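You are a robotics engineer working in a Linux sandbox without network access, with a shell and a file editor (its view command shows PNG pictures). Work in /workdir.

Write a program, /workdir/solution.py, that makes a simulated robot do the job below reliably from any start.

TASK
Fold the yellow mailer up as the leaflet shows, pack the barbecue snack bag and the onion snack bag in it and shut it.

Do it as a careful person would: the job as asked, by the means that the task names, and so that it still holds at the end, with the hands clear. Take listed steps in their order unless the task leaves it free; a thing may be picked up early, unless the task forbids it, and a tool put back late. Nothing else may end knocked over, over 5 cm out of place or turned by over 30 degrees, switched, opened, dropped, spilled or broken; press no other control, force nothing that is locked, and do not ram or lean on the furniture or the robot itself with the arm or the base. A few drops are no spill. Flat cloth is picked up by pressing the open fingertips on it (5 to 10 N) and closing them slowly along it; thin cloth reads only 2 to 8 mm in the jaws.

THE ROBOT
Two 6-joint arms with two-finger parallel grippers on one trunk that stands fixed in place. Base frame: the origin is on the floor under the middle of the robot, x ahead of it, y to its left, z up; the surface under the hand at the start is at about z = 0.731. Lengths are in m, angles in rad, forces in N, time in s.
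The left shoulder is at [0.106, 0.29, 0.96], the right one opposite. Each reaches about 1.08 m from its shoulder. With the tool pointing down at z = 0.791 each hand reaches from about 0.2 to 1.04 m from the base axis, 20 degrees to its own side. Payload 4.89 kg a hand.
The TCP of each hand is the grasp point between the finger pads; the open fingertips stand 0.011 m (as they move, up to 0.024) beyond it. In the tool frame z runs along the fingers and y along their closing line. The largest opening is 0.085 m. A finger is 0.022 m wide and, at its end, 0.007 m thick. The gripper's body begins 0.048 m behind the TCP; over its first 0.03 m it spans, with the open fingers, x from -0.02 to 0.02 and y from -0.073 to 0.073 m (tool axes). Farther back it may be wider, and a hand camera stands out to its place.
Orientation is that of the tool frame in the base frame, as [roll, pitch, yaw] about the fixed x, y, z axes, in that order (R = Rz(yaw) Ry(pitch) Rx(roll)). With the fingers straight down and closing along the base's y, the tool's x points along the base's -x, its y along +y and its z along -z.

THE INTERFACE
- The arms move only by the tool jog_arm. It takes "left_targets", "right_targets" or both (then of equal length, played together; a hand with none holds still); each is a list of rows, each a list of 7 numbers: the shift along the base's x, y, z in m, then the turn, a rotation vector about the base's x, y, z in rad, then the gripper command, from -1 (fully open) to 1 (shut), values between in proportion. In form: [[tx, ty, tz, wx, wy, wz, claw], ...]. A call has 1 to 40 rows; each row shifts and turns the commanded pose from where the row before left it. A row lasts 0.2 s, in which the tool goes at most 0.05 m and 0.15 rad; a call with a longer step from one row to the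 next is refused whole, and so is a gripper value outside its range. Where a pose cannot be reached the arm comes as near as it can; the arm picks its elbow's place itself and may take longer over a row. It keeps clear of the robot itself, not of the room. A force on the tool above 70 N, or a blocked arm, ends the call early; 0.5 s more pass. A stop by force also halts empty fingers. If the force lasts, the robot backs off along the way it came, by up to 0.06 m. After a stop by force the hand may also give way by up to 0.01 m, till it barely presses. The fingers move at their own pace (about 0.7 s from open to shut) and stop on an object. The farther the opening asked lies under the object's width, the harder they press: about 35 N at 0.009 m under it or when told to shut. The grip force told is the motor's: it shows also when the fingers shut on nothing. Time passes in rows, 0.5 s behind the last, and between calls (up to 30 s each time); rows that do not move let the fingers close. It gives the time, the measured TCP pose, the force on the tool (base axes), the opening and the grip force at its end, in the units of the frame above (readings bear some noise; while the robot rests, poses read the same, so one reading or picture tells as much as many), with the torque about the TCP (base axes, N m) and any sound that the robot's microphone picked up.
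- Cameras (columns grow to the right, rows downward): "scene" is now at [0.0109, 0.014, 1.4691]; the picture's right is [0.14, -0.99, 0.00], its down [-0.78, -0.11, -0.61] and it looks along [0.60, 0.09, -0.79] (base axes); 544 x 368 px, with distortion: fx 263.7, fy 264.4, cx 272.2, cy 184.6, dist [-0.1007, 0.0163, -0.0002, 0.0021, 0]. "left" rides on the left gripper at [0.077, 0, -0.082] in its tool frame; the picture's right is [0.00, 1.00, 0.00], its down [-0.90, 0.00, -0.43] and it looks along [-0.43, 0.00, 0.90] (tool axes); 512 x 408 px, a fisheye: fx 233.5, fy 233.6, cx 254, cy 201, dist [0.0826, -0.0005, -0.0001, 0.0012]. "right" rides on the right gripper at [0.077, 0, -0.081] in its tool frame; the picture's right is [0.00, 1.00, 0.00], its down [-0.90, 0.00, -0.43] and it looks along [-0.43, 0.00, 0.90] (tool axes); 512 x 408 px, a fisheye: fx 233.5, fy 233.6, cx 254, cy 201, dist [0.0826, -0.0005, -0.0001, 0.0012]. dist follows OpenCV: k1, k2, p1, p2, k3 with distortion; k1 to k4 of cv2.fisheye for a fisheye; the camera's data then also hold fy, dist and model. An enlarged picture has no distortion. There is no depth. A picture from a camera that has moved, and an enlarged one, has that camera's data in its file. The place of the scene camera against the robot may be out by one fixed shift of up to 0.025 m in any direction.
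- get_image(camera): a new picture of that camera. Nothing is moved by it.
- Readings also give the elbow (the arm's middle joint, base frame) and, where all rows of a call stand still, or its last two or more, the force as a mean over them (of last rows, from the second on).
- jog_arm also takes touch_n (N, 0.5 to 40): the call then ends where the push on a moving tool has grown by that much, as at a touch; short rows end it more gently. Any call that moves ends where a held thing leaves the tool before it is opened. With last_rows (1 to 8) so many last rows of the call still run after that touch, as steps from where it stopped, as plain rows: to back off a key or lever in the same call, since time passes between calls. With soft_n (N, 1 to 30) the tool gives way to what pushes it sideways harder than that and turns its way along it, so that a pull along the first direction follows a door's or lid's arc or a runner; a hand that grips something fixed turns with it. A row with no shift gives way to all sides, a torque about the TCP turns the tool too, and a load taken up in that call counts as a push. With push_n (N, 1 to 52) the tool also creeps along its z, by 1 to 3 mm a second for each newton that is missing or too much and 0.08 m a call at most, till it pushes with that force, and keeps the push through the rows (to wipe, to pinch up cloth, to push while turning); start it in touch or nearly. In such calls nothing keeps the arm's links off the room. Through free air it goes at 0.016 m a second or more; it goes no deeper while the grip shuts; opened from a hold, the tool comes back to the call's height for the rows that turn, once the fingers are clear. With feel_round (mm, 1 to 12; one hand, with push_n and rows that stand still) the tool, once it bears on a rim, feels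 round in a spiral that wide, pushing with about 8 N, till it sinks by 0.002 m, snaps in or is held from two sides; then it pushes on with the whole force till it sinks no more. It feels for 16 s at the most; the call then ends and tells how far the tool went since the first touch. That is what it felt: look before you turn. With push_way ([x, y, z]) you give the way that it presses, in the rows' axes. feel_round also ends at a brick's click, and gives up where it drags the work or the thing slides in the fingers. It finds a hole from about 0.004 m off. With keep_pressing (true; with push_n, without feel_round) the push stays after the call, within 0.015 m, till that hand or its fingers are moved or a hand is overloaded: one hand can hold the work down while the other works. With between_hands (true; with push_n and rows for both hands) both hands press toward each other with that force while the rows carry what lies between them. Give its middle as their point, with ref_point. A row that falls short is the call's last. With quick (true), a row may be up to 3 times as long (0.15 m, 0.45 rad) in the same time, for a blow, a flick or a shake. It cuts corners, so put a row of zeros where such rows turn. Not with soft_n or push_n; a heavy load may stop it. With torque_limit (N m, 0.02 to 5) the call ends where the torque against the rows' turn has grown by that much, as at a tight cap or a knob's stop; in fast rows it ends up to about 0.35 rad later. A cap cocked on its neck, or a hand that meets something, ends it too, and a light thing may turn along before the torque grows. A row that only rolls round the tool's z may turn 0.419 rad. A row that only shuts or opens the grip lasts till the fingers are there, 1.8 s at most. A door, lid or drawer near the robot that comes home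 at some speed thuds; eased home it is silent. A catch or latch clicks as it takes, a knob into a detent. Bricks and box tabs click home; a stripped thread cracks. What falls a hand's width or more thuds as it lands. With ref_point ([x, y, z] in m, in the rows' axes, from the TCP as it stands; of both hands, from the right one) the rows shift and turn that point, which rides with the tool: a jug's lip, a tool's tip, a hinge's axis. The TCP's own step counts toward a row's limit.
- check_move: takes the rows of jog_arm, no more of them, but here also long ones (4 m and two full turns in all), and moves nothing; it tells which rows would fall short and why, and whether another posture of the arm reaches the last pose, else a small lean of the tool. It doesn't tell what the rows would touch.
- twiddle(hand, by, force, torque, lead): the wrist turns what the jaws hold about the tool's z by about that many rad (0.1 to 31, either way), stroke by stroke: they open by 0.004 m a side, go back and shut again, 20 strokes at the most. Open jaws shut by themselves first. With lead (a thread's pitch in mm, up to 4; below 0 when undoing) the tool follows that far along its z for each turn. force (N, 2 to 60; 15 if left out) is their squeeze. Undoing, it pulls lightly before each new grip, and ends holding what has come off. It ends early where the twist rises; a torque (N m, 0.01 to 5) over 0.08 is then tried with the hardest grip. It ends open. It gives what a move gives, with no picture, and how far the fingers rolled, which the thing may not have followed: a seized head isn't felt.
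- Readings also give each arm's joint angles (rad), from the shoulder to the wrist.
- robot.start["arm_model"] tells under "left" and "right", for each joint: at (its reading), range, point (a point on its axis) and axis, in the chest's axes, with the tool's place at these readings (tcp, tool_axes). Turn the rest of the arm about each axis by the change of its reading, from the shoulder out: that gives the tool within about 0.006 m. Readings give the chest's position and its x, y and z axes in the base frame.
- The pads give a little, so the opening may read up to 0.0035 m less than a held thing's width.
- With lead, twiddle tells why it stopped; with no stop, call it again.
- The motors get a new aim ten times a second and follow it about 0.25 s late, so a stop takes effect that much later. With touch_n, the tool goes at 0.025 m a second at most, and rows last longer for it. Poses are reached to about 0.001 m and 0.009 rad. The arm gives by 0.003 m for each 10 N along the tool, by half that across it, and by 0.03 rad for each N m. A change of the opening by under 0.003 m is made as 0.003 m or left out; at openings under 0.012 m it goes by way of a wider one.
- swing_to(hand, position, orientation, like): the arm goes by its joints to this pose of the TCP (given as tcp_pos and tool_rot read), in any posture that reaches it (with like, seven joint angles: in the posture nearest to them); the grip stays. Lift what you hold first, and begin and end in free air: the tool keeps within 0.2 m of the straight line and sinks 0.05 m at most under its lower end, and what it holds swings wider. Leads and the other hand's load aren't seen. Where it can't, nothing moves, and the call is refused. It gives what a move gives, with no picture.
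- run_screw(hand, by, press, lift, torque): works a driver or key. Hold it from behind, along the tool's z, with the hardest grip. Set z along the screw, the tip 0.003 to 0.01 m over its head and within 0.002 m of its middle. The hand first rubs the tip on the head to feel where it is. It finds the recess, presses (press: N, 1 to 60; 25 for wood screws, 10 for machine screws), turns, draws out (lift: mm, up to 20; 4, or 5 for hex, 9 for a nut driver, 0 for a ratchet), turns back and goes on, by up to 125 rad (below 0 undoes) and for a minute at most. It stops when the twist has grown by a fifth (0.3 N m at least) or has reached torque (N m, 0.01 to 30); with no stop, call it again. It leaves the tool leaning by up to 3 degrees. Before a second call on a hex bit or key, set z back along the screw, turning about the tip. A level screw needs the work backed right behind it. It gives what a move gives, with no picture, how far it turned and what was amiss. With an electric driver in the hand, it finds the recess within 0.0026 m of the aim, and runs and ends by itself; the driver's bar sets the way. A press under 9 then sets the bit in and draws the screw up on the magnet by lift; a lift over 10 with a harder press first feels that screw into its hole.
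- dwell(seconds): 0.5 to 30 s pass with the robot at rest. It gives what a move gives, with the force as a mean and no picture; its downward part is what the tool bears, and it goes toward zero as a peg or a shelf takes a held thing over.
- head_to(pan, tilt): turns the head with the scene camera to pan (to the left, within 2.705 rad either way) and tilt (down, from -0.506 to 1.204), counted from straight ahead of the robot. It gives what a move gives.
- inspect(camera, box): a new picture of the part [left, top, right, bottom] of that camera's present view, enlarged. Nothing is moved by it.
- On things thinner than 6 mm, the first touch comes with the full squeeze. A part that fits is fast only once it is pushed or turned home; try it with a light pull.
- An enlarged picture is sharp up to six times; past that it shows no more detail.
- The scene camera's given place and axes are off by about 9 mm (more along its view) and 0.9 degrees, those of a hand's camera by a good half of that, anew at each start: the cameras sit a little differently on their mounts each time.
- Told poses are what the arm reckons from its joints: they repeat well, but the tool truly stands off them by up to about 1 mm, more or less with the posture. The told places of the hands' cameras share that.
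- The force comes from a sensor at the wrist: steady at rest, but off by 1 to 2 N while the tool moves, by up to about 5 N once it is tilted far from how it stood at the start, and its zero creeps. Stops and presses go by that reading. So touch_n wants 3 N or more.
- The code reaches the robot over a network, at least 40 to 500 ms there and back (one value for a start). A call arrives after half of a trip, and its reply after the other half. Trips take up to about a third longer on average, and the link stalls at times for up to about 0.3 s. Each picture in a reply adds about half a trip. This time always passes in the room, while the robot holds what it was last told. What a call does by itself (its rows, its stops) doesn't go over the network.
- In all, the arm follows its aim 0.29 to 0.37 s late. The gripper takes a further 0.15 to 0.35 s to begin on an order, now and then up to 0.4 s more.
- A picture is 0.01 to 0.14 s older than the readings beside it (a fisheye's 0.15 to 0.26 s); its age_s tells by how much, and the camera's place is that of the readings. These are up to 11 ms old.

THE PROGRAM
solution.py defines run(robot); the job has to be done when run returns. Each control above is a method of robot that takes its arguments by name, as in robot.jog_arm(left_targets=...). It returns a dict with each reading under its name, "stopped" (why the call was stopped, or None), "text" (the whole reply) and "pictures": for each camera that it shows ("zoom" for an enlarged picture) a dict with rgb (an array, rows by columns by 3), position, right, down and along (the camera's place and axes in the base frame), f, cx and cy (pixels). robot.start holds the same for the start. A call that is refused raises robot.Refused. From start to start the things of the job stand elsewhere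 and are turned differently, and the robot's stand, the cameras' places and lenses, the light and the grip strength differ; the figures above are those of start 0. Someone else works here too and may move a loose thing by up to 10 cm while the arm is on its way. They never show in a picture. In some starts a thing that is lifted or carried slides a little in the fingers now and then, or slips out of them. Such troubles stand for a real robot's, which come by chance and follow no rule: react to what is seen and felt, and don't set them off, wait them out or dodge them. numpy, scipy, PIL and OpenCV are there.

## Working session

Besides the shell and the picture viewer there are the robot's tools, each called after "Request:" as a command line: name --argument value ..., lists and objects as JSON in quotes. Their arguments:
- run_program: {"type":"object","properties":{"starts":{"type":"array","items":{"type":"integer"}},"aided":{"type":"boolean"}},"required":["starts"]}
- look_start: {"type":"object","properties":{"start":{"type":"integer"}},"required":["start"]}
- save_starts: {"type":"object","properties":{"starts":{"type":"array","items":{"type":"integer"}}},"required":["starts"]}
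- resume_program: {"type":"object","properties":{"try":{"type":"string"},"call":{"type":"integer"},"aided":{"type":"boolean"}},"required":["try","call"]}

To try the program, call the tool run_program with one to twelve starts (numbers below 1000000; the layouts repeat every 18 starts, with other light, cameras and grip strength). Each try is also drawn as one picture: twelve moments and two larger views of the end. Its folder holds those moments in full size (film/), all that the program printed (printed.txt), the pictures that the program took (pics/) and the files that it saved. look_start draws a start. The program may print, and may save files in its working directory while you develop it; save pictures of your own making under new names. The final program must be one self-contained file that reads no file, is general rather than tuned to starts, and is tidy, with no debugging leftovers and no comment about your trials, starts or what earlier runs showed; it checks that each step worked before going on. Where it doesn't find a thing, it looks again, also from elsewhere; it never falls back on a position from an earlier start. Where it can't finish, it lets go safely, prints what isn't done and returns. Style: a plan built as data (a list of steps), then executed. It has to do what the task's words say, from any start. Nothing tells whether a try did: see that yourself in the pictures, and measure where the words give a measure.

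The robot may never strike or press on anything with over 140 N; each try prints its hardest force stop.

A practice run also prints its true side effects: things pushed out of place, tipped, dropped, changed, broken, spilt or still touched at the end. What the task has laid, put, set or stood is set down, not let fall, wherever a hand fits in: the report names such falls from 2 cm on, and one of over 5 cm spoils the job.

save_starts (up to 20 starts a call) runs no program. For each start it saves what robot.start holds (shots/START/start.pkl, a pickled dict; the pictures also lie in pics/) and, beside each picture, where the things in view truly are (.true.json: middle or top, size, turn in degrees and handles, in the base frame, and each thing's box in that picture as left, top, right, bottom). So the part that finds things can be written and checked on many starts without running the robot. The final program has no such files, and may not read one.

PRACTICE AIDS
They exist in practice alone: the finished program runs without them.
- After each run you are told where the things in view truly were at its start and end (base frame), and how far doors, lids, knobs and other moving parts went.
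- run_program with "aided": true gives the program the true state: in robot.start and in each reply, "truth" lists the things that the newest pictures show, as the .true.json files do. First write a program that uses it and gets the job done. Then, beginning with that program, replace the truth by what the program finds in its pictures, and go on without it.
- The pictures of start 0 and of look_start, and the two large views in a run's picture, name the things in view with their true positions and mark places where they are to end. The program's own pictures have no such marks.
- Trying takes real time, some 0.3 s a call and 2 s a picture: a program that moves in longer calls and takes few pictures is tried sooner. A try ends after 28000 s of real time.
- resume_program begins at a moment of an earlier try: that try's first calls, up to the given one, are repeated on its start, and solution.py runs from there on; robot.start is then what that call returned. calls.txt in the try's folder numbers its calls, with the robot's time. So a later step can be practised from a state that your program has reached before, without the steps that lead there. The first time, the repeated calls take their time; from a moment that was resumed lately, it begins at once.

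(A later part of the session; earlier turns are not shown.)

```bash
cd /workdir && ls && wc -l src/* && cat src/a_geometry.py
```

```text
build.py
calib.pkl
cam.py
chk.py
close.py
d1.py
d2.py
d3.py
dev.py
dry.py
dry.sh
dry2.py
ed.py
g5.py
kin.py
l1.py
last.sh
lg.sh
lib0.py
mk.sh
model.py
mont.py
mp.py
old
p1.py
p2.py
paths.py
pics
runs
shots
solution.py
src
start0
sum.sh
sweeps.pkl
t1.py
t10.py
t2.py
t3.py
t4.py
t5.py
t6.py
t7.py
t8.py
t9.py
tables.pkl
top.py
tr.py
truepose.pkl
v1.py
v2.py
v3.py
z_dev.py
  340 src/a_geometry.py
  289 src/b_vision.py
  228 src/c_motions.py
  103 src/d_arms.py
  587 src/e_job.py
   94 src/f_plan.py
 1641 total
"""Folds the yellow mailer, packs the two snack bags in it and shuts it.

Lengths are in metres and angles in degrees. The mailer's frame has its origin under the middle of its
bottom, x to its right and y toward its lid; the table's frame has x along its front edge and y inward.
"""
import re
from collections import namedtuple
from contextlib import suppress
from functools import lru_cache, partial
from itertools import chain, product
from operator import itemgetter

import cv2
import numpy as np
from scipy.spatial.transform import Rotation

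HANDS = ('left', 'right')
SIDE = {-1: 'left', 1: 'right'}


class Trouble(Exception):
    """A step did not go as planned."""


# ---------------------------------------------------------------- geometry

def unit(v):
    v = np.asarray(v, float)
    return v / (np.linalg.norm(v, axis=-1, keepdims=True) + 1e-12)


def pose(p, R=np.eye(3)):
    T = np.eye(4)
    T[:3, :3], T[:3, 3] = R, p
    return T


def inverse(T):
    return pose(-T[:3, 3] @ T[:3, :3], T[:3, :3].T)


def put(T, points):
    return np.asarray(points, float) @ T[:3, :3].T + T[:3, 3]


def turned(axis, angle):
    return cv2.Rodrigues(unit(axis) * np.radians(angle))[0]


def about(point, axis, angle):
    R = turned(axis, angle)
    return pose(point - R @ point, R)


def flat(x, y, yaw=0.0, z=0.0):
    return pose([x, y, z], turned([0, 0, 1], yaw))


def yaw_of(T):
    return np.degrees(np.arctan2(T[1, 0], T[0, 0]))


def difference(A, B):
    """The shift and the rotation vector that lead from pose A to pose B."""
    return B[:3, 3] - A[:3, 3], Rotation.from_matrix(B[:3, :3] @ A[:3, :3].T).as_rotvec()


def blend(A, B, part):
    shift, turn = difference(A, B)
    return pose(A[:3, 3] + shift * part, cv2.Rodrigues(turn * part)[0] @ A[:3, :3])


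def between(keys, step):
    """Rows from key row to key row, their first column at most step apart."""
    rows = [np.array(keys[0], float)]
    for a, b in zip(keys, keys[1:]):
        rows += list(np.linspace(a, b, max(1, int(np.ceil(abs(b[0] - a[0]) / step))) + 1)[1:])
    return rows


def raised(T, height):
    return pose([0, 0, height]) @ T


def backed(T, way):
    return T @ pose([0, 0, -way])


# ---------------------------------------------------------------- the mailer

Panel = namedtuple('Panel', 'parent out crease outline')
CARD = 0.002


def die_cut():
    """The blank's panels: what each hangs on, its way outward, its crease's place and its outline."""
    def panel(parent, out, crease, outline, sx=1, sy=1):
        return Panel(parent, np.array([*out, 0.0]), crease / 1000, np.array(outline) * [sx, sy] / 1000)

    def box(x0, x1, y0, y1):
        return [(x0, y0), (x1, y0), (x1, y1), (x0, y1)]

    def arc(x, y, radius, start, end):
        return [(x + radius * np.cos(a), y + radius * np.sin(a)) for a in np.radians(np.linspace(start, end, 5))]

    ear = [(83.4, 126), (110, 124), (134.5, 109.5), (134.5, 63), (130, 58), (83.4, 57.5)]
    wing = [(77.5, 129), (90, 131), (105, 139), (122, 153), (140, 175), (140, 210), (77.5, 231)]
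    inner = [(162.6, -53.5), (232.5, -50.5), (232.5, 50.5), (162.6, 53.5)]
    flap = [(-73, 238), (73, 238)] + arc(53, 284, 20, 0, 90) + arc(-53, 284, 20, 90, 180)
    panels = {'bottom': panel(None, (0, 0), 0, box(-85.8, 85.8, -56, 56)),
              'front': panel('bottom', (0, -1), 56, box(-83.4, 83.4, -56, -128)[:3] + arc(0, -128, 10, 0, 180) + [(-83.4, -128)]),
              'back': panel('bottom', (0, 1), 56, box(-83.4, 83.4, 56, 128)),
              'lid': panel('back', (0, 1), 128, box(-77.5, 77.5, 128, 238)),
              'flap': panel('lid', (0, 1), 238, flap)}
    for s, side in SIDE.items():
        panels[side + ' front ear'] = panel('front', (s, 0), 83.4, ear, s, -1)
        panels[side + ' back ear'] = panel('back', (s, 0), 83.4, ear, s)
        panels[side + ' outer'] = panel('bottom', (s, 0), 85.8, box(85.8, 157.8, -56, 56), s)
        panels[side + ' top'] = panel(side + ' outer', (s, 0), 157.8, box(157.8, 162.6, -54, 54), s)
        panels[side + ' inner'] = panel(side + ' top', (s, 0), 162.6, inner, s)
        panels[side + ' wing'] = panel('lid', (s, 0), 77.5, wing, s)
    return panels


PANELS = die_cut()


def panel_pose(name, angles):
    """Where the flat panel goes in the mailer's frame at these crease angles."""
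    panel = PANELS[name]
    if panel.parent is None:
        return np.eye(4)
    T = panel_pose(panel.parent, angles)
    if not angles.get(name):
        return T
    return T @ about(panel.out * panel.crease + [0, 0, CARD / 2], [panel.out[1], -panel.out[0], 0], angles[name])


def riders(name):
    """The panel and all that hang on it."""
    return [name] + [rider for other, panel in PANELS.items() if panel.parent == name for rider in riders(other)]


@lru_cache(None)
def panel_rim(name):
    """Points all round the flat panel, and which of them lie on a cut edge."""
    outline = PANELS[name].outline
    rim = np.vstack([np.linspace(a, b, int(np.linalg.norm(b - a) / 0.004) + 1, endpoint=False)
                     for a, b in zip(outline, np.roll(outline, -1, 0))])
    creased = [abs(rim @ panel.out[:2] - panel.crease) < 0.004 for other, panel in PANELS.items() if name in (other, panel.parent)]
    return np.c_[rim, np.full(len(rim), CARD / 2)], ~np.any(creased, 0)


def place_of(state):
    """A thing's pose. Its state is a dict: its shape, x, y, z, yaw and whatever else the shape takes."""
    return flat(state['x'], state['y'], state['yaw'], state['z'])


def mailer_shape(state):
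    """A shape gives, for each flat part, its pose, its outline and its thickness."""
    M = place_of(state)
    return {name: (M @ panel_pose(name, state), panel.outline, CARD) for name, panel in PANELS.items()}


# ---------------------------------------------------------------- the bags and their holder

FLAVOURS = ('barbecue', 'onion')
BAG = (0.064, 0.026, 0.098)
PLATE = (0.09, 0.124, 0.018)
POCKET = (0.075, 0.037, 0.048)
POCKET_Y = 0.033


def rectangle(width, height):
    return np.array([(-1, -1), (1, -1), (1, 1), (-1, 1)]) * [width / 2, height / 2]


def block(name, T, size):
    """The top and the sides of a block that stands at T."""
    faces = {name: (T @ pose([0, 0, size[2]]), rectangle(*size[:2]), 0)}
    for i in range(4):
        side = flat(0, 0, 90 * i) @ pose([0, size[1 - i % 2] / 2, size[2] / 2], turned([1, 0, 0], 90))
        faces[f'{name} {i}'] = (T @ side, rectangle(size[i % 2], size[2]), 0)
    return faces


def pillow(name, T):
    """Slices through a bag whose middle is at T and whose faces look along z."""
    return {f'{name} {level}': (T @ pose([0, 0, level * BAG[1] / 2]), rectangle(BAG[0], BAG[2]) * (1 - 0.55 * level ** 2), 0)
            for level in (-0.9, -0.6, -0.3, 0, 0.3, 0.6, 0.9)}


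def pocket_pose(state, s):
    """The upright frame of the bag in pocket s, leaning as the bag does."""
    return place_of(state) @ flat(0, s * POCKET_Y) @ about([0, 0, 0.033], [1, 0, 0], state.get(('lean', s), 0))


def holder_shape(state):
    H = place_of(state)
    faces = block('plate', H, PLATE)
    for s in (-1, 1):
        faces.update(block(f'pocket {s}', H @ flat(0, s * POCKET_Y), POCKET))
    for s in state['filled']:
        faces.update(pillow(f'bag {s}', pocket_pose(state, s) @ pose([0, 0, PLATE[2] + BAG[2] / 2], turned([1, 0, 0], 90))))
    return faces


def lying_bag_shape(state):
    return pillow('bag', raised(place_of(state), BAG[1] / 2))


# ---------------------------------------------------------------- hands and arms

def axes(z, x):
    z = unit(z)
    x = unit(x - z * (z @ x))
    return np.column_stack([x, np.cross(z, x), z])


def tool(lean_x=0, lean_y=0, camera=-90):
    """Tool axes with the wrist leaning toward +x and +y, and the camera on the given bearing."""
    lean_x, lean_y, camera = np.radians([lean_x, lean_y, camera])
    return axes([-np.tan(lean_x), -np.tan(lean_y), -1], [np.cos(camera), np.sin(camera), 0])


def tip_length(width):
    """How far the fingertips stand beyond the TCP at this opening."""
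    return np.sqrt(0.0575 ** 2 - (width / 2 - 0.0057) ** 2) - 0.0335


def finger(point, R, width=0.0, side=0):
    """The TCP pose with one fingertip (side 0: the middle of both) at the point."""
    return pose(point - R @ [0, side * (width / 2 + 0.0037), tip_length(width)], R)


def half_finger(direction, R, side):
    return abs(direction @ R[:, 0]) * 0.011 + abs(direction @ R[:, 1]) * (0.0037 if side else 0.0075)


def against(P, u, v, R, width=0.0, side=0):
    """The TCP pose with the fingertip on the outer face of the panel placed at P."""
    normal = -P[:3, 2]
    return finger(put(P, [u, v, 0]) + normal * half_finger(normal, R, side), R, width, side)


def under(P, u, v, out, R, depth):
    """The TCP pose with the shut fingers depth beyond the edge point (u, v), under the panel placed at P."""
    normal, along = -P[:3, 2], R[:, 2]
    if along @ normal <= 0:
        return against(P, u - out[0] * depth, v - out[1] * depth, R)
    away = unit(np.cross(np.cross(P[:3, :2] @ out, normal), along))
    away *= np.sign(away @ normal)
    return finger(put(P, [u, v, 0]) + along * depth + away * half_finger(away, R, 0), R)


def handed(T, s):
    """A tool pose meant for the mailer's right side, for side s."""
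    return T if s > 0 else np.diag([-1.0, 1, 1, 1]) @ T @ np.diag([1.0, -1, 1, 1])


def arm_posture(hand, poses):
    """For each tool pose, the six joint angles and the arm's course from the shoulder to the gripper."""
    mirror = np.array([1, -1 if hand == 'left' else 1, 1])
    x, z, tcp = (poses[:, :3, i] * mirror for i in (0, 2, 3))
    base, up, upper, fore = np.array([0.06, -0.42, 0.96]), np.array([0, 0, 1.0]), 0.425, 0.392

    def dot(a, b):
        return (a * b).sum(-1, keepdims=True)

    wrist = tcp - 0.242 * z
    dx, dy = (wrist - base)[:, :1], (wrist - base)[:, 1:2]
    pan = np.arctan2(dy, dx) - np.arcsin(np.minimum(1, 0.134 / np.hypot(dx, dy)))
    ahead = np.hstack([np.cos(pan), np.sin(pan), 0 * pan])
    across = np.cross(up, ahead)
    pitch = np.arctan2(-dot(z, ahead), -dot(z, up))
    link = np.cos(pitch) * ahead - np.sin(pitch) * up
    knuckle = wrist - 0.1 * link
    far, high = dot(knuckle - base, ahead), dot(knuckle - base, up)
    bend = np.arccos(np.clip((far ** 2 + high ** 2 - upper ** 2 - fore ** 2) / (2 * upper * fore), -1, 1))
    lift = np.arctan2(far, high) - np.arctan2(fore * np.sin(bend), upper + fore * np.cos(bend))
    elbow = base + upper * (np.sin(lift) * ahead + np.cos(lift) * up)
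    joints = [pan, lift, bend, lift + bend - pitch, np.arccos(np.clip(dot(z, across), -1, 1)),
              np.arctan2(dot(np.cross(x, link), z), -dot(link, x))]
    course = [base + 0.138 * across, elbow + 0.138 * across, elbow + 0.007 * across,
              knuckle - 0.127 * across, knuckle, wrist, tcp - 0.1 * z]
    return np.hstack(joints), np.stack(course, 1) * mirror


def joint_room(hand, poses):
    """About how far each tool pose lies inside the arm's reach."""
    joints, course = arm_posture(hand, poses)
    low, high = np.array([-2.9, -1.6, -9, -1.1, 0.2, -3.0]), np.array([2.9, 1.9, 2.8, 4.7, 2.92, 3.0])
    stretch = np.linalg.norm(course[:, 4] - course[:, 0], axis=1)
    return np.minimum(0.2 * np.minimum(joints - low, high - joints).min(1), 0.812 - stretch)


def detour(hand, A, B):
    """The full turn, if any, that takes the wrist round the other way from A to B, to keep it off its stop."""
    rolls = arm_posture(hand, np.array([blend(A, B, part) for part in np.linspace(0, 1, 7)]))[0][:, 5]
    return np.round(np.diff(rolls) / (2 * np.pi)).sum() * (360 if hand == 'right' else -360)


def hand_balls(poses, width):
    """For each tool pose, balls (x, y, z, radius) that cover the gripper."""
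    tip = tip_length(width)
    balls = [(0, 0, -0.085, 0.047), (0.055, 0, -0.095, 0.025), (0.083, 0, -0.094, 0.027), (-0.045, 0, -0.098, 0.028)]
    for s in (-1, 1):
        balls += [(0, s * (width / 2 + out), tip - back, radius) for out, back, radius in
                  ((0.004, 0.012, 0.012), (0.004, 0.027, 0.013), (0.015, 0.046, 0.022))]
        balls.append((0, s * (0.034 + width / 5), -0.055, 0.024))
    balls = np.array(balls)
    placed = np.c_[balls[:, :3], np.ones(len(balls))] @ poses.transpose(0, 2, 1)
    placed[..., 3] = balls[:, 3]
    return placed


def arm_balls(hand, poses):
    """For each tool pose, balls that cover the arm up to its gripper."""
    radii, counts = (0.075, 0.075, 0.068, 0.055, 0.058, 0.058, 0.045), (8, 2, 8, 3, 2, 4)
    course = np.dstack([arm_posture(hand, poses)[1], np.tile(radii, (len(poses), 1))])
    return np.hstack([np.linspace(course[:, i], course[:, i + 1], n, endpoint=False, axis=1) for i, n in enumerate(counts)])


def body_balls(hand, poses, width=0.04):
    return np.hstack([arm_balls(hand, poses), hand_balls(poses, width)])


def gaps(these, those):
    """For each pose, the least gap between two sets of balls."""
    apart = np.linalg.norm(these[:, :, None, :3] - those[:, None, :, :3], axis=-1)
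    return (apart - these[:, :, None, 3] - those[:, None, :, 3]).min((1, 2))


def trunk_room(balls):
    """How far an arm keeps from the robot's crossbeam, its camera mast and its own shoulder."""
    x, y, z, radius = np.moveaxis(balls[:, 8:], -1, 0)
    beam, mast = np.hypot(np.maximum(x - 0.173, 0), np.maximum(z - 0.806, 0)), np.hypot(x + 0.09, y) - 0.033
    return min((np.minimum(beam, mast) - radius).min(), gaps(balls[:, :7], balls[:, 18:]).min() - 0.012)
```

```bash
cd /workdir && cat src/c_motions.py src/d_arms.py
```

```text
# ---------------------------------------------------------------- motions, in the mailer's frame
# Each function takes the crease angles and gives a list of moves, the first of them through free air.
# Card springs back, so a panel is folded well past its goal and kept there for some seconds.

Move = namedtuple('Move', 'paths widths speed wait press holds', defaults=[{}, 0.2, 0, 0, False])


def move(hand, path=(), width=None, **how):
    """A move of one hand. At its end it may wait, press down with a force, or have to hold something."""
    widths = {} if width is None else {hand: np.atleast_1d(width)}
    return Move({hand: np.reshape(path, (-1, 4, 4))}, widths, **how)


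def together(first, second):
    return first._replace(paths={**first.paths, **second.paths}, widths={**first.widths, **second.widths})


def on_side(s, *motions):
    """Motions written for work on the right side, for side s."""
    other = dict(zip(HANDS, HANDS[::s]))

    def mirrored(motion, angles):
        angles = {re.sub('left|right', lambda side: other[side[0]], name): angles[name] for name in PANELS if name in angles}
        return [m._replace(paths={other[hand]: handed(path, s) for hand, path in m.paths.items()},
                           widths={other[hand]: widths for hand, widths in m.widths.items()}) for m in motion(angles)]

    return [partial(mirrored, motion) for motion in motions]


def pin(hand, T, width, force, via):
    return [move(hand, [*via, backed(raised(T, 0.008), 0.035)], width), move(hand, raised(T, 0.008), speed=0.08),
            move(hand, raised(T, -0.004), speed=0.03, press=force)]


def grasp(hand, T, width, way, via=()):
    return [move(hand, [*via, backed(T, way)], width), move(hand, T, speed=0.12), move(hand, width=0, wait=0.4, holds=True)]


def release(hand, T, way):
    return [move(hand, width=0.036, wait=0.4), move(hand, backed(T, way))]


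def overfold(hand, place, keys, back_to, way, via=()):
    """Pushes a small panel through the key rows (its angle first), and lets it spring back."""
    rows = between(keys, 12)
    path = [place(*row) for row in rows]
    home = [T for T, row in zip(path, rows) if row[0] > back_to][::-1]
    return [move(hand, [*via, backed(path[0], way)], 0), move(hand, path[0], speed=0.15),
            move(hand, path, speed=0.1, wait=5), move(hand, [*home, backed(home[-1], way)])]


FRONT_PIN = finger([-0.04, 0.068, 0.005], tool(-30, 0, 180), 0.05)
BACK_PIN = finger([-0.146, -0.015, 0.007], tool(-36, 0, 180), 0.05)
RIM_PIN = finger([0.0903, -0.012, 0.0714], tool(35, 0, 0), 0.04)


def pin_for_front(angles):
    return pin('left', FRONT_PIN, 0.05, 18, [raised(FRONT_PIN, 0.12)])


def raise_front(angles):
    """Lifts the front wall where it overhangs the table."""
    R = tool(20, -28, 0)
    lifting = [under(panel_pose('front', {'front': a}), 0.055, -0.128, (0, -1), R, 0.02) for a in range(0, 61, 6)]
    pushing = [against(panel_pose('front', {'front': a}), 0.05, -0.108, R) for a in np.linspace(66, 156, 12)]
    outside = pose([0, -0.022, 0]) @ lifting[0]
    return [move('right', [raised(outside, 0.14), raised(outside, 0.06)], 0), move('right', outside, speed=0.07),
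            move('right', lifting, speed=0.08), move('right', pushing, speed=0.1, wait=6),
            move('right', [*pushing[:0:-1], backed(pushing[1], 0.1)]), move('left', backed(FRONT_PIN, 0.16))]


def pin_for_back(angles):
    return pin('right', BACK_PIN, 0.05, 18, [raised(BACK_PIN, 0.12)])


def raise_back(angles):
    """Lifts the tuck flap where it overhangs the table, and works down the lid to the back wall."""
    def lifting(a, depth):
        return under(panel_pose('back', {'back': a}), -0.04, 0.304, (0, 1), tool(20, 30 + a * 24 / 35, 75), depth)

    def pushing(a, u, v, *lean):
        return against(panel_pose('back', {'back': a}), u, v, tool(*lean))

    keys = [(40, -0.04, 0.271, 20, 54, 75), (50, -0.035, 0.251, 18, 54, 76), (65, -0.03, 0.206, 15, 52, 78),
            (80, -0.03, 0.156, 12, 50, 80), (92, -0.03, 0.114, 10, 45, 82), (150, -0.03, 0.11, 5, 25, 86)]
    home = [pushing(*row) for row in between([keys[-1], (74, -0.03, 0.112, 10, 48, 82)], 8)]
    outside, inside = (raised(lifting(0, depth), -0.004) for depth in (-0.02, 0.026))
    return [move('left', [raised(outside, 0.14), raised(outside, 0.05)], 0), move('left', [outside, inside], speed=0.07),
            move('left', [lifting(a, 0.026 + a * 0.0001) for a in range(0, 36, 5)], speed=0.1),
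            move('left', [pushing(*row) for row in between(keys, 4)], speed=0.1, wait=6),
            move('left', [*home, backed(home[-1], 0.1), finger([0, 0.25, 0.25], tool(0, 30, 100))]),
            move('right', raised(BACK_PIN, 0.13))]


def front_grip(angle, x, lean, camera):
    return panel_pose('front', {'front': angle - 90}) @ finger([x, -0.056, 0.036], tool(lean, 0, camera))


def hold_front(angles):
    T = front_grip(angles['front'], -0.035, -25, 180)
    return grasp('left', T, 0.045, 0.07, [backed(T, 0.15)]) + [move('left', front_grip(87, -0.035, -25, 180), speed=0.05)]


def fold_front_ear(angles):
    def place(a, u, *lean):
        return against(panel_pose('right front ear', {'front': 86, 'right front ear': a}), u, -0.098, tool(*lean))

    keys = [(-30, 0.1214, 20, -20, 0), (0, 0.1214, 20, -20, 0), (90, 0.1214, 25, 0, -10), (148, 0.1194, 25, 12, -20)]
    return overfold('right', place, keys, 65, 0.12) + release('left', front_grip(87, -0.035, -25, 180), 0.13)


def lid_grip(angle, height):
    return panel_pose('back', {'back': angle - 90}) @ finger([-0.058, 0.056, height], tool(-50, 0, 180))


def hold_lid(angles, height=0.15):
    """Takes the lid by its left wing and sets it upright."""
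    upright = [lid_grip(a, height) for a in np.linspace(angles['back'], 90, 4)]
    return grasp('left', upright[0], 0.06, 0.09, [backed(upright[0], 0.12)]) + [move('left', upright, speed=0.08)]


def fold_back_ear(angles):
    def place(a, u, v, *lean):
        return against(panel_pose('right back ear', {'back': 89, 'right back ear': a}), u, v, tool(*lean))

    keys = [(-25, 0.1224, 0.096, 45, 10, 0), (0, 0.1224, 0.096, 45, 6, 0), (45, 0.1224, 0.098, 44, -12, -5),
            (90, 0.1214, 0.101, 35, -19, -25), (125, 0.1204, 0.102, 26, -20, -45), (153, 0.1184, 0.102, 18, -24, -60)]
    return overfold('right', place, keys, 65, 0.1) + release('left', lid_grip(90, 0.15), 0.12)


def roll_side(angles):
    """Tips the mailer to get under its side panel, rolls that over the ears and presses its tabs home."""
    def panel(a, rolled=0):
        return panel_pose('right inner', {'right outer': a, 'right top': rolled / 2, 'right inner': rolled / 2})

    def lifting(a):
        return under(panel(a), 0.2325, 0, (1, 0), tool(33), 0.022)

    def pushing(a, rolled, u, lean):
        return against(panel(a, rolled), u, -0.008, tool(lean), 0.055, 1)

    def astride(width, z):
        return finger([0.0875 - width / 2, -0.004, z], tool(), width)

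    heel = -0.0858 if angles.get('left outer', 0) > 45 else -0.2325
    level = lid_grip(90, 0.15)
    tipped = about([heel, 0, 0], [0, -1, 0], np.degrees(0.045 / (0.2325 - heel))) @ level
    outside, aside = pose([0.035, 0, 0]) @ lifting(12), finger([0.17, -0.03, 0.17], tool(15))
    widths = np.linspace(0.051, 0.007, 12)
    rolling = [move('right', raised(outside, 0.12), 0), move('left', tipped, speed=0.06, holds=True),
               move('right', outside, speed=0.08), move('right', lifting(12), speed=0.07),
               together(move('right', lifting(20), speed=0.07), move('left', level)),
               move('right', [lifting(a) for a in range(25, 51, 5)], speed=0.1),
               move('right', pushing(64, 0, 0.205, 33), 0.055, speed=0.03),
               move('right', [pushing(*row) for row in between([(64, 0, 0.205, 33), (90, 0, 0.2, 28)], 5)], speed=0.1),
               move('right', [pushing(90, *row) for row in between([(0, 0.2, 28), (90, 0.205, 0)], 8)], speed=0.08)]
    if angles.get('right outer', 0) > 70 and angles['right top'] + angles['right inner'] > 140:
        rolling = [move('right', [aside, astride(0.055, 0.12)], 0.055)]
    return [*rolling, move('right', [astride(0.055, 0.066), astride(0.055, 0.025)], speed=0.06),
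            move('right', [astride(width, 0.025) for width in widths], widths),
            move('right', width=0, wait=1.6), move('right', width=0.025),
            move('right', astride(0.008, 0.085)), move('right', width=0),
            move('right', astride(0.008, 0.07), speed=0.025, wait=0.4, press=13),
            move('right', [astride(0.008, 0.11), aside]), *release('left', level, 0.12)]


def wing_place(a, u, v, *lean):
    return against(panel_pose('right wing', {'back': 90, 'right wing': a}), u, v, tool(*lean))


def hold_lid_low(angles):
    return hold_lid(angles, 0.135)


def fold_first_wing(angles):
    keys = [(-25, 0.1235, 0.19, 20, 5), (0, 0.1235, 0.19, 20, 3), (90, 0.1235, 0.19, 20, -12), (156, 0.1215, 0.19, 15, -24)]
    return overfold('right', wing_place, keys, 65, 0.1) + release('left', lid_grip(90, 0.135), 0.12)


def fold_flap(angles):
    def place(a):
        return against(panel_pose('flap', {'back': 90, 'flap': a}), 0.025, 0.284, tool(22))

    via = [finger([0.1, 0.02, 0.29], tool(22))]
    return overfold('right', place, [(-20,), (118,)], 50, 0.055, via) + release('left', lid_grip(90, 0.135), 0.12)


def flap_grip(angle):
    R = axes([-0.64, -0.77, 0], [0.77, -0.64, 0])
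    return panel_pose('flap', {'back': 90, 'flap': angle}) @ finger([0.03, 0.272, 0.001], R)


def hold_flap(angles):
    via = [finger([0.12, -0.04, 0.27], tool(40, -30, -45))]
    return grasp('right', flap_grip(angles['flap']), 0.035, 0.08, via)


def fold_second_wing(angles):
    keys = [(-25, 0.1235, 0.184, 30, 5, -90), (0, 0.1235, 0.184, 30, 0, -90), (45, 0.1235, 0.184, 38, -15, -75),
            (90, 0.1235, 0.184, 42, -32, -60), (125, 0.1225, 0.184, 42, -45, -55), (157, 0.1215, 0.184, 36, -52, -60)]
    return (overfold('left', lambda *row: handed(wing_place(*row), -1), keys, 65, 0.1)
            + release('right', flap_grip(angles['flap']), 0.1))


def pin_rim(angles):
    return pin('right', RIM_PIN, 0.04, 11, [finger([0.18, -0.07, 0.2], tool(35, -10, 0)), backed(RIM_PIN, 0.08)])


def shut_lid(angles):
    """One finger leads the lid down while the other keeps the flap bent, till that is behind the front wall."""
    def on_lid(a, v, lean, width):
        R = tool(0, -lean, 180)
        point = put(panel_pose('lid', {'back': 90, 'lid': a}), [-0.015, v, 0])
        return finger(point - R[:, 1] * width / 2, R, width)

    def astride(a, width=0.046, flap=116):
        short = width * np.cos(np.radians(180 - flap - 0.73 * a)) / np.sin(np.radians(flap))
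        return a, 0.2395 - short, 0.27 * a, width

    leading = [on_lid(*astride(a)) for a in np.linspace(0, 63, 16)]
    opening = np.linspace(astride(63), (67, 0.191, 14, 0.075), 7)
    pressing = [on_lid(*row) for row in between([opening[-1], (91, 0.196, 0, 0.075)], 6)]
    return [move('left', [finger([-0.17, 0, 0.29], tool(-10, 0, -150)), raised(leading[0], 0.09)], 0.046),
            move('left', leading, speed=0.05), move('left', [on_lid(*row) for row in opening], opening[:, 3], speed=0.05),
            move('left', pressing, speed=0.025, press=5), move('left', wait=4),
            move('left', raised(pressing[-1], 0.08), speed=0.08), move('right', backed(RIM_PIN, 0.1))]


# ---------------------------------------------------------------- the robot

class Arms:
    """Turns moves into rows, and keeps the readings."""

    def __init__(self, robot):
        self.robot, self.reading = robot, robot.start
        self.aim = {hand: self.measured(hand) for hand in HANDS}
        self.width = {hand: self.reading[hand + '_width'] for hand in HANDS}
        self.clicks = 0

    def measured(self, hand):
        return pose(self.reading[hand + '_tcp_pos'], Rotation.from_euler('xyz', self.reading[hand + '_tool_rot']).as_matrix())

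    def miss(self, hand):
        return np.linalg.norm(difference(self.aim[hand], self.measured(hand))[0])

    def force(self, hand):
        return np.array(self.reading[hand + '_force'])

    def holds(self, hand):
        return self.reading[hand + '_gripper_force'] > 2.5 and self.reading[hand + '_width'] > 0.0008

    def call(self, control, **arguments):
        try:
            reply = getattr(self.robot, control)(**arguments)
        except self.robot.Refused as refusal:
            raise Trouble(f'{control} was refused: {refusal}')
        if 'left_tcp_pos' in reply:
            self.reading = reply
        self.clicks += sum(line.count('click') for line in reply['text'].split('\n') if 'heard' in line)
        return reply

    def view(self, camera, box, table):
        if box is None:
            picture = self.call('get_image', camera=camera)['pictures'][camera]
        else:
            picture = self.call('inspect', camera=camera, box=[int(b) for b in box])['pictures']['zoom']
        balls = [body_balls(hand, self.measured(hand)[None], self.reading[hand + '_width'])[0] for hand in HANDS]
        return View(camera, picture, np.vstack(balls), table)

    def track(self, motion, frame):
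        """The pose and the opening of each moving hand, row by row."""
        track = {hand: [] for hand in motion.paths}
        now = dict(self.aim)
        for i in range(max(1, *map(len, motion.paths.values()))):
            goal = {hand: frame @ path[min(i, len(path) - 1)] if len(path) else now[hand] for hand, path in motion.paths.items()}
            extra = {hand: detour(hand, now[hand], goal[hand]) for hand in goal}
            ways = [np.linalg.norm(difference(now[hand], goal[hand]), axis=1) + [0, np.radians(abs(extra[hand]))] for hand in goal]
            count = max(1, int(np.ceil(np.max(np.divide(ways, [motion.speed, 0.7])) / 0.2)))
            for hand in goal:
                widths = motion.widths.get(hand, [self.width[hand]])
                track[hand] += [(blend(now[hand], goal[hand], part) @ flat(0, 0, extra[hand] * part), widths[min(i, len(widths) - 1)])
                                for part in np.arange(1, count + 1) / count]
            now.update(goal)
        return {hand: rows + rows[-1:] * round(motion.wait / 0.2) for hand, rows in track.items()}

    def follow(self, track, laden=False, **options):
        """Runs a track. Tells whether a touch, or the loss of a load, ended it."""
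        while any(track.values()):
            targets = {}
            for hand, rows in track.items():
                targets[hand + '_targets'] = []
                for T, self.width[hand] in rows[:40]:
                    claw = np.clip(1 - self.width[hand] / 0.0425, -1, 1)
                    targets[hand + '_targets'].append([float(v) for v in np.r_[(*difference(self.aim[hand], T), claw)]])
                    self.aim[hand] = T
            reply = self.call('jog_arm', **targets, **options)
            astray = max(map(self.miss, track)) > 0.012
            if reply['stopped'] or astray:
                self.settle(track)
            done, parted = 40, reply['stopped'] and 'held thing' in reply['text']
            if parted and not laden:
                # Springy card that leaves a finger ends a call, too; what a hand really holds is checked elsewhere.
                row = re.search(r'in row (\d+)', reply['text'])
                done = max(1, int(row.group(1)) - 1) if row else 1
                track = {hand: rows[:done] + self.way_back(hand, rows[done:] or rows[-1:]) for hand, rows in track.items()}
            elif parted or reply['stopped'] and 'touch_n' in options:
                return True
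            elif reply['stopped'] or astray:
                raise Trouble(f"an arm fell short of its way ({reply['stopped'] or 'out of reach'})")
            track = {hand: rows[done:] for hand, rows in track.items()}
        return False

    def settle(self, hands):
        """Takes the measured poses as the aims, as the robot does after a stop."""
        self.aim.update({hand: self.measured(hand) for hand in hands})

    def press(self, hand, force):
        """Sinks or lifts the hand by millimetres till it bears down with that force."""
        for _ in range(4):
            missing = force - self.force(hand)[2]
            if abs(missing) < 2.5:
                return
            self.follow(self.track(move(hand, raised(self.aim[hand], -min(missing / 2800, 0.0025)), wait=0.4), np.eye(4)))
        if abs(force - self.force(hand)[2]) > 6:
            raise Trouble('the fingers find nothing to press on')

    def way_back(self, hand, rows):
        """Rows from where a stop left the hand onto the rest of its track."""
        return [(blend(self.aim[hand], rows[0][0], part), rows[0][1]) for part in (0.25, 0.5, 0.75)] + rows
```

```bash
cd /workdir && sed -n 1,330p src/e_job.py
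```

```text
# ---------------------------------------------------------------- the job

PLACE = {'x': 0.02, 'y': 0.02, 'yaw': 6}
# From these distances behind the table's edge on, the arms keep above these heights.
LEDGES = ((0, 0), (0.37, 0.15), (0.47, 0.3))


def strayed(before, after):
    """How far a thing's outer parts have moved."""
    shift, turn = difference(place_of(before), place_of(after))
    return np.linalg.norm(shift) + 0.12 * np.linalg.norm(turn)


def merit(fits):
    return fits.sum() - 0.5 * len(fits)


def well_seen(fits, share=0.6):
    return len(fits) >= 30 and fits.mean() >= share


class Job:
    """What is known of the table and the things on it, and the moves and looks that rest on that."""

    def __init__(self, robot):
        self.arms = Arms(robot)
        self.wide = self.table = self.mailer = self.holder = None
        self.greys = {camera: [] for camera in ('scene', *HANDS)}
        self.pockets, self.filling = {}, 0.0
        self.put_down = self.lost_at = None

    def view(self, camera, state, points=None):
        """A new picture; of the scene camera, one enlarged to the points."""
        box = None
        if camera == 'scene' and points is not None:
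            at, size = self.wide.pixels(points, state), np.array(self.wide.rgb.shape[1::-1])
            box = [*np.clip(at.min(0) - 14, 0, size - 40), *np.clip(at.max(0) + 14, 40, size)]
        view = self.arms.view(camera, box, self.table)
        if camera == 'scene' and box is None:
            self.wide = view
        if self.table is not None:
            self.greys[camera].extend(view.table_warmth(state))
        if self.greys[camera]:
            view.grey = np.percentile(self.greys[camera], 35)
        return view

    def views(self, state, hands=()):
        points = np.vstack([put(T, outline) for _, T, outline in shown_faces(state, np.zeros(3))])
        if hands:
            self.arms.call('dwell', seconds=0.5)
        return [self.view(camera, state, points) for camera in ('scene', *hands)]

    def locate(self, guesses, spreads, hands=(), others=(), share=0.6):
        """A thing's state from new pictures (None if they don't show it), and those pictures."""
        for span, turns in ((0, ()), (0.2, range(-60, 61, 4))):
            if span:
                wide = self.view('scene', guesses[0])
                guesses = [search(wide, guess, span, guess['yaw'] + np.array(turns), others, self.on_table)[0] for guess in guesses]
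            views = self.views(guesses[0], hands)
            nearby = (search(views[0], guess, 0.06, guess['yaw'] + np.arange(-8, 9, 4), others)[0] for guess in guesses)
            found, fits = None, np.zeros(0)
            for guess in chain(guesses, nearby):
                other, other_fits = fit(views, guess, spreads)
                if found is None or merit(other_fits) > merit(fits) + 0.05 * len(fits):
                    found, fits = other, other_fits
                if well_seen(fits, 0.85):
                    break
            if well_seen(fits, share):
                return found, views
        return None, views

    def look(self, hands=(), guesses=({},)):
        """Finds the mailer anew, with the angles of its standing walls; guesses are angles that it may have now."""
        seen = ('front', 'back') if hands == HANDS else ('back',)
        walls = {wall: 8 if wall in guesses[0] else 3 for wall in seen if wall in {**self.mailer, **guesses[0]}}
        found, views = self.locate([{**self.mailer, **guess} for guess in guesses], {**PLACE, **walls}, hands)
        if found is None:
            raise Trouble('the mailer is not to be seen in the shape it should have')
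        self.mailer = found
        return views

    def measure(self, goal):
        """Measures the creases of the goal, and tells whether each lies within its range."""
        views = self.look(HANDS, [{name: part * np.mean(span) for name, span in goal.items()} for part in (1, 0, 0.3, 0.6)])
        for name in goal:
            self.mailer[name] = crease_angle(views, self.mailer, name)
        return all(low <= self.mailer[name] <= high for name, (low, high) in goal.items())

    def on_table(self, points):
        return abs(put(inverse(self.table), points)[..., 1] - 0.19) < 0.18

    def spot(self, views, thing, places, others):
        """Where a thing, turned any way, shows best round these places."""
        return max((search(view, {**self.mailer, **thing, 'x': x, 'y': y}, 0.19, range(0, 180, 10), others, self.on_table)
                    for view in views for x, y, _ in places), key=itemgetter(1))[0]

    def look_for_holder(self, hands=(), guesses=({},)):
        if self.holder is None:
            thing = {'shape': holder_shape, 'contrast': 0.35, 'filled': (-1, 1)}
            places = put(self.table, [(x, 0.19, 0) for x in (-0.35, 0, 0.35, 0.7)])
            self.holder = self.spot([self.view('scene', self.mailer)], thing, places, [self.mailer])
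        spreads = {**PLACE, **{('lean', s): 6 for s in SIDE}}
        found, views = self.locate([{**self.holder, **guess} for guess in guesses], spreads, hands, [self.mailer], 0.45)
        if found is None:
            raise Trouble('the holder with the bags is not to be seen')
        self.holder = found
        return views

    def room(self, hand, poses):
        """How far the arm keeps from the end of its reach, the robot, the holder, the table and the things at its back."""
        balls = body_balls(hand, poses)
        arm = balls[:, 12:27]
        _, y, z = np.moveaxis(put(inverse(self.table), arm[..., :3]), -1, 0)
        ledges = [np.hypot(np.maximum(depth - y, 0), np.maximum(z - height, 0)) for depth, height in LEDGES]
        size = [PLATE[0] / 2, PLATE[1] / 2, PLATE[2] + BAG[2] if self.holder['filled'] else POCKET[2]]
        beside = np.linalg.norm(np.maximum(abs(put(inverse(place_of(self.holder)), balls[..., :3])) - size, 0), axis=-1)
        return min(joint_room(hand, poses).min(), trunk_room(balls), (beside - balls[..., 3]).min(), (ledges - arm[..., 3]).min())

    def way_room(self, hand, way):
        """The room along a way and over its ends, less a little for turning the wrist to get there and back."""
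        rolls = arm_posture(hand, np.array([self.arms.aim[hand], way[0], way[-1]]))[0][:, 5]
        return min(0.05, self.room(hand, np.array([*way, *raised(way[[0, -1]], 0.15)]))) - 0.002 * abs(rolls - rolls[0]).sum()

    def card_room(self, places):
        """How far the mailer keeps from the holder at these places."""
        rings = [put(T, np.linspace(outline, np.roll(outline, -1, 0), 5)).reshape(-1, 3)
                 for _, T, outline in shown_faces({**self.mailer, 'x': 0, 'y': 0, 'z': 0, 'yaw': 0}, np.zeros(3))]
        points = np.vstack([put(inverse(place_of(self.holder)) @ M, np.vstack(rings)) for M in places])
        return (abs(points[:, :2]) - np.array(PLATE[:2]) / 2).max(1).min()

    def go(self, motion, frame=np.eye(4), **options):
        """Makes one move and checks what it should lead to. Tells whether a touch ended it."""
        arms = self.arms
        track = arms.track(motion, frame)
        for hand, rows in track.items():
            if joint_room(hand, rows[-1][0][None])[0] < -0.012:
                raise Trouble(f'the {hand} hand cannot reach there')
        before = {hand: arms.force(hand) for hand in HANDS}
        touched = arms.follow(track, **options)
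        if any(np.linalg.norm(arms.force(h)) > max(32, np.linalg.norm(before[h]) + 3) for h in HANDS):
            raise Trouble('something is in the way')
        for hand in track:
            if motion.press:
                arms.press(hand, motion.press + before[hand][2])
            if motion.holds and not arms.holds(hand):
                raise Trouble(f'the {hand} hand has nothing in its grip')
        return touched

    def act(self, motion):
        """Brings the hands near, makes sure that the mailer is still there, and goes through with the motion."""
        for _ in range(4):
            before, first = self.mailer, motion(self.mailer)[0]
            self.go(first, place_of(before))
            self.look()
            if strayed(before, self.mailer) < 0.012:
                break
            self.park(list(first.paths))
        else:
            raise Trouble('the mailer does not stay put')
        first, *rest = motion(self.mailer)
        if strayed(before, self.mailer) > 0.002:
            rest.insert(0, first._replace(paths={hand: path[-1:] for hand, path in first.paths.items()}))
        for step in rest:
            self.go(step, place_of(self.mailer))

    def hover(self, hand, T):
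        """Takes the open hand to a pose for a picture, or as near as it reaches."""
        for _ in range(20):
            if joint_room(hand, T[None])[0] < 0.02:
                T = pose(0.02 * unit([0.5, 0.3 if hand == 'left' else -0.3, T[2, 3]] - T[:3, 3])) @ T
        self.go(move(hand, T, 0.085, wait=0.4))

    def park(self, hands=HANDS):
        """Takes the hands up and aside."""
        robot, middle = put(inverse(self.table), [np.zeros(3), place_of(self.mailer)[:3, 3]])[:, 0]
        paths = {}
        for s, hand in SIDE.items():
            if hand in hands:
                x = max(middle + 0.3, robot + 0.15) if s > 0 else min(middle - 0.3, robot - 0.45)
                rest, now = self.table @ pose([x, 0.08, 0.27], tool(s * 10)), self.arms.aim[hand]
                paths[hand] = [raised(now, max(0, rest[2, 3] - now[2, 3])), rest]
        self.go(Move(paths, wait=0.4))
        self.arms.settle([hand for hand in hands if self.arms.miss(hand) > 0.003])

    def let_go(self):
        """Frees both hands from the card that they hold or press, and draws them back along their fingers."""
        if self.table is None:
            return
        arms = self.arms
        for hand in sorted(HANDS, key=arms.holds):
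            if put(inverse(self.table), arms.aim[hand][:3, 3])[2] < 0.25:
                if arms.holds(hand) and not (hand == 'right' and self.put_down):
                    self.go(move(hand, width=arms.reading[hand + '_width'] + 0.03, wait=0.4))
                self.go(move(hand, backed(arms.aim[hand], 0.11), speed=0.08))
        self.park()


# ---------------------------------------------------------------- surveying

SURVEY_POSES = ((0.17, -0.08, -10), (0.04, -0.08, -140), (0.17, 0.05, -60))


def spot_blank(job):
    """Finds the flat blank and the table roughly, turning the head and clearing the view if need be."""
    arms = job.arms
    guess = {'shape': mailer_shape, 'contrast': 0.7, 'x': 0.65, 'y': 0.05, 'z': 0.731, 'yaw': 0}
    for pan in (None, 0.0, 0.5, -0.5):
        if pan is not None:
            job.go(Move({hand: [pose([0.45, -s * 0.6, 1.08], tool(0, 0, 180))] for s, hand in SIDE.items()}))
            arms.call('head_to', pan=pan, tilt=0.85)
        view = job.view('scene', guess)
        found, score = search(view, guess, 0.55, range(-180, 180, 5))
        if score > 0.55:
            job.mailer = fit([view], found, PLACE)[0]
            job.table = find_table(view, job.mailer)
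            return
    raise Trouble('the flat mailer is not to be seen')


def feel_height(job):
    """The table's height, from a touch on the middle of the blank."""
    T = finger(put(place_of(job.mailer), [0, 0.02, CARD]), tool(0, 0, 180))
    job.go(move('left', [raised(T, 0.12), raised(T, 0.035)], 0, speed=0.15))
    if not job.go(move('left', raised(T, -0.025), speed=0.015), touch_n=4):
        raise Trouble('the table is not where it seemed')
    job.go(move('left', raised(job.arms.aim['left'], -0.002), speed=0.01))
    height = put(job.arms.measured('left'), [0, 0, tip_length(0)])[2] - CARD
    job.go(move('left', raised(T, 0.05)))
    return height


def survey(job, step):
    """Finds the blank, the table and the holder, and learns from the blank how the cameras sit."""
    job.table = job.holder = None
    spot_blank(job)
    rough, views = job.mailer, []
    job.park()
    for s, hand in ((1, 'right'), (-1, 'left')):
        for x, y, bearing in SURVEY_POSES:
            job.hover(hand, place_of({**rough, 'yaw': -90}) @ handed(pose([x, y, 0.24], tool(0, 0, bearing)), s))
            views.append(job.view(hand, rough))
        if hand == 'right':
            job.park([hand])
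    state = search(views[-2], rough, 0.16, rough['yaw'] + np.arange(-30, 31, 3))[0]
    job.mailer = fit(views[-2:-1], state, {**PLACE, 'z': 0.01})[0]
    state = {**job.mailer, 'z': feel_height(job)}
    job.park()
    shift = (place_of(state) - place_of(rough))[:3, 3]
    state.update(zip(mount_keys('scene'), shift @ job.wide.told[:3, :3]))
    views += job.views(state)
    mounts = {key: spread for camera, off in (('scene', 0.02), ('left', 0.006), ('right', 0.006))
              for key, spread in zip(mount_keys(camera), [off] * 3 + [1] * 3)}
    job.mailer = fit(views, state, {**PLACE, **mounts}, (0.025, 0.02, 0.014, 0.009, 0.006, 0.004, 0.003, 0.003))[0]
    if not all(well_seen(fit([view], job.mailer, PLACE, [0.003])[1], 0.7) for view in views):
        raise Trouble('the pictures of the mailer do not agree')
    near = pose(shift) @ job.table
    view = job.view('scene', job.mailer, plane_grid(near, -0.42, 0.43, -0.06, 0.07, 0.06).reshape(-1, 3))
    job.table = find_table(view, job.mailer, near)
    job.look_for_holder()


# ---------------------------------------------------------------- moving the mailer

def glide(A, B):
    """Mailer poses from A to B."""
    return [blend(A, B, part) for part in np.linspace(0, 1, int(abs(yaw_of(inverse(A) @ B)) / 4) + 3)]


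def pushing_tip(job, hand, s, way):
    """A rating, and the hand's pose in a corner of side panel s: if it has room there, the one behind the panel."""
    travel = sum(put(inverse(A) @ B, [s * 0.145, 0, 0])[1] for A, B in zip(way, way[1:]))
    options = []
    for ahead, bearing in product((False, True), (-90, 0, 90, 180)):
        corner, R = np.array([s * 0.137, np.copysign(0.0585, travel if ahead else -travel)]), tool(0, 0, bearing)
        T = finger([*(corner + np.sign(corner) * half_finger(np.eye(3)[:2], R, 0)), 0], R)
        room = job.way_room(hand, way @ T)
        options.append((min(room, 0.015) + 0.02 * room - 0.007 * ahead, T))
    return max(options, key=itemgetter(0))


def slides(job, goal):
    """Rated ways for the blank to the goal or to a stop before it, each with the poses of the hands."""
    now = place_of(job.mailer)
    x, yaw = put(inverse(goal), now[:3, 3])[0], yaw_of(inverse(goal) @ now)
    stops = [goal @ flat(x + aside, min(0.065, abs(yaw * part) / 900), yaw * part)
             for aside, part in product((-0.14, -0.08, -0.03, 0.05), (0.85, 0.6, 0.3, 0))]
    for stop in [goal, *stops]:
        way = np.array(glide(now, stop))
        crowding = max(0, min(0.012, job.card_room([now, goal])) - job.card_room(way))
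        left_to_do = (stop is not goal) + abs(yaw_of(inverse(goal) @ stop)) / 20
        for sides in ((-1, 1), (1, -1)):
            ratings, (left, right) = zip(*(pushing_tip(job, hand, s, way) for hand, s in zip(HANDS, sides)))
            crossing = max(0, 0.08 - ((way @ (right - left))[:, :3, 3] @ job.table[:3, 0]).min())
            yield sum(ratings) - crossing - 3 * crowding - 0.008 * left_to_do, way, {'left': left, 'right': right}


def slide_blank(job, goal):
    """Pushes the flat blank toward the goal with a fingertip behind each side panel."""
    _, way, tips = max(slides(job, goal), key=itemgetter(0))

    def both(places, z, **how):
        return together(*(move(hand, places @ raised(tips[hand], z), 0, **how) for hand in HANDS))

    here = np.eye(4)
    job.act(lambda angles: [both([raised(here, 0.11), here], 0.05), both(here, 0.008, speed=0.08),
                            both(here, -0.0012, speed=0.02, wait=0.4)])
    # A fingertip that rubs on the table jams, so the tips stay just over where they felt it.
    for hand in HANDS:
        tips[hand][2, 3] = max(job.arms.measured(hand)[2, 3] - job.mailer['z'], tips[hand][2, 3] - 0.0003)
    job.go(both(place_of(job.mailer), 0.0005))
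    job.go(both(way[1:], 0.0005, speed=0.05))
    job.go(both(way[-1], 0.06))
    return way[-1]


def drag_by_wall(job, goal):
    """Moves the mailer to the goal by its front wall, first away from the holder if it needs room to turn."""
    def grip(camera):
        return front_grip(job.mailer['front'], -0.03, 0, camera)

    def way(camera):
        now = place_of(job.mailer)
        least = min(0.012, job.card_room([now, goal]) - 0.001)
        for aside in np.arange(0, 0.2, 0.02):
            via = pose(-aside * job.table[:3, 0]) @ now
            places = glide(now, via) * int(aside > 0) + glide(via, goal)
            if job.card_room(places) > least:
                break
        return np.array(places) @ grip(camera)
```

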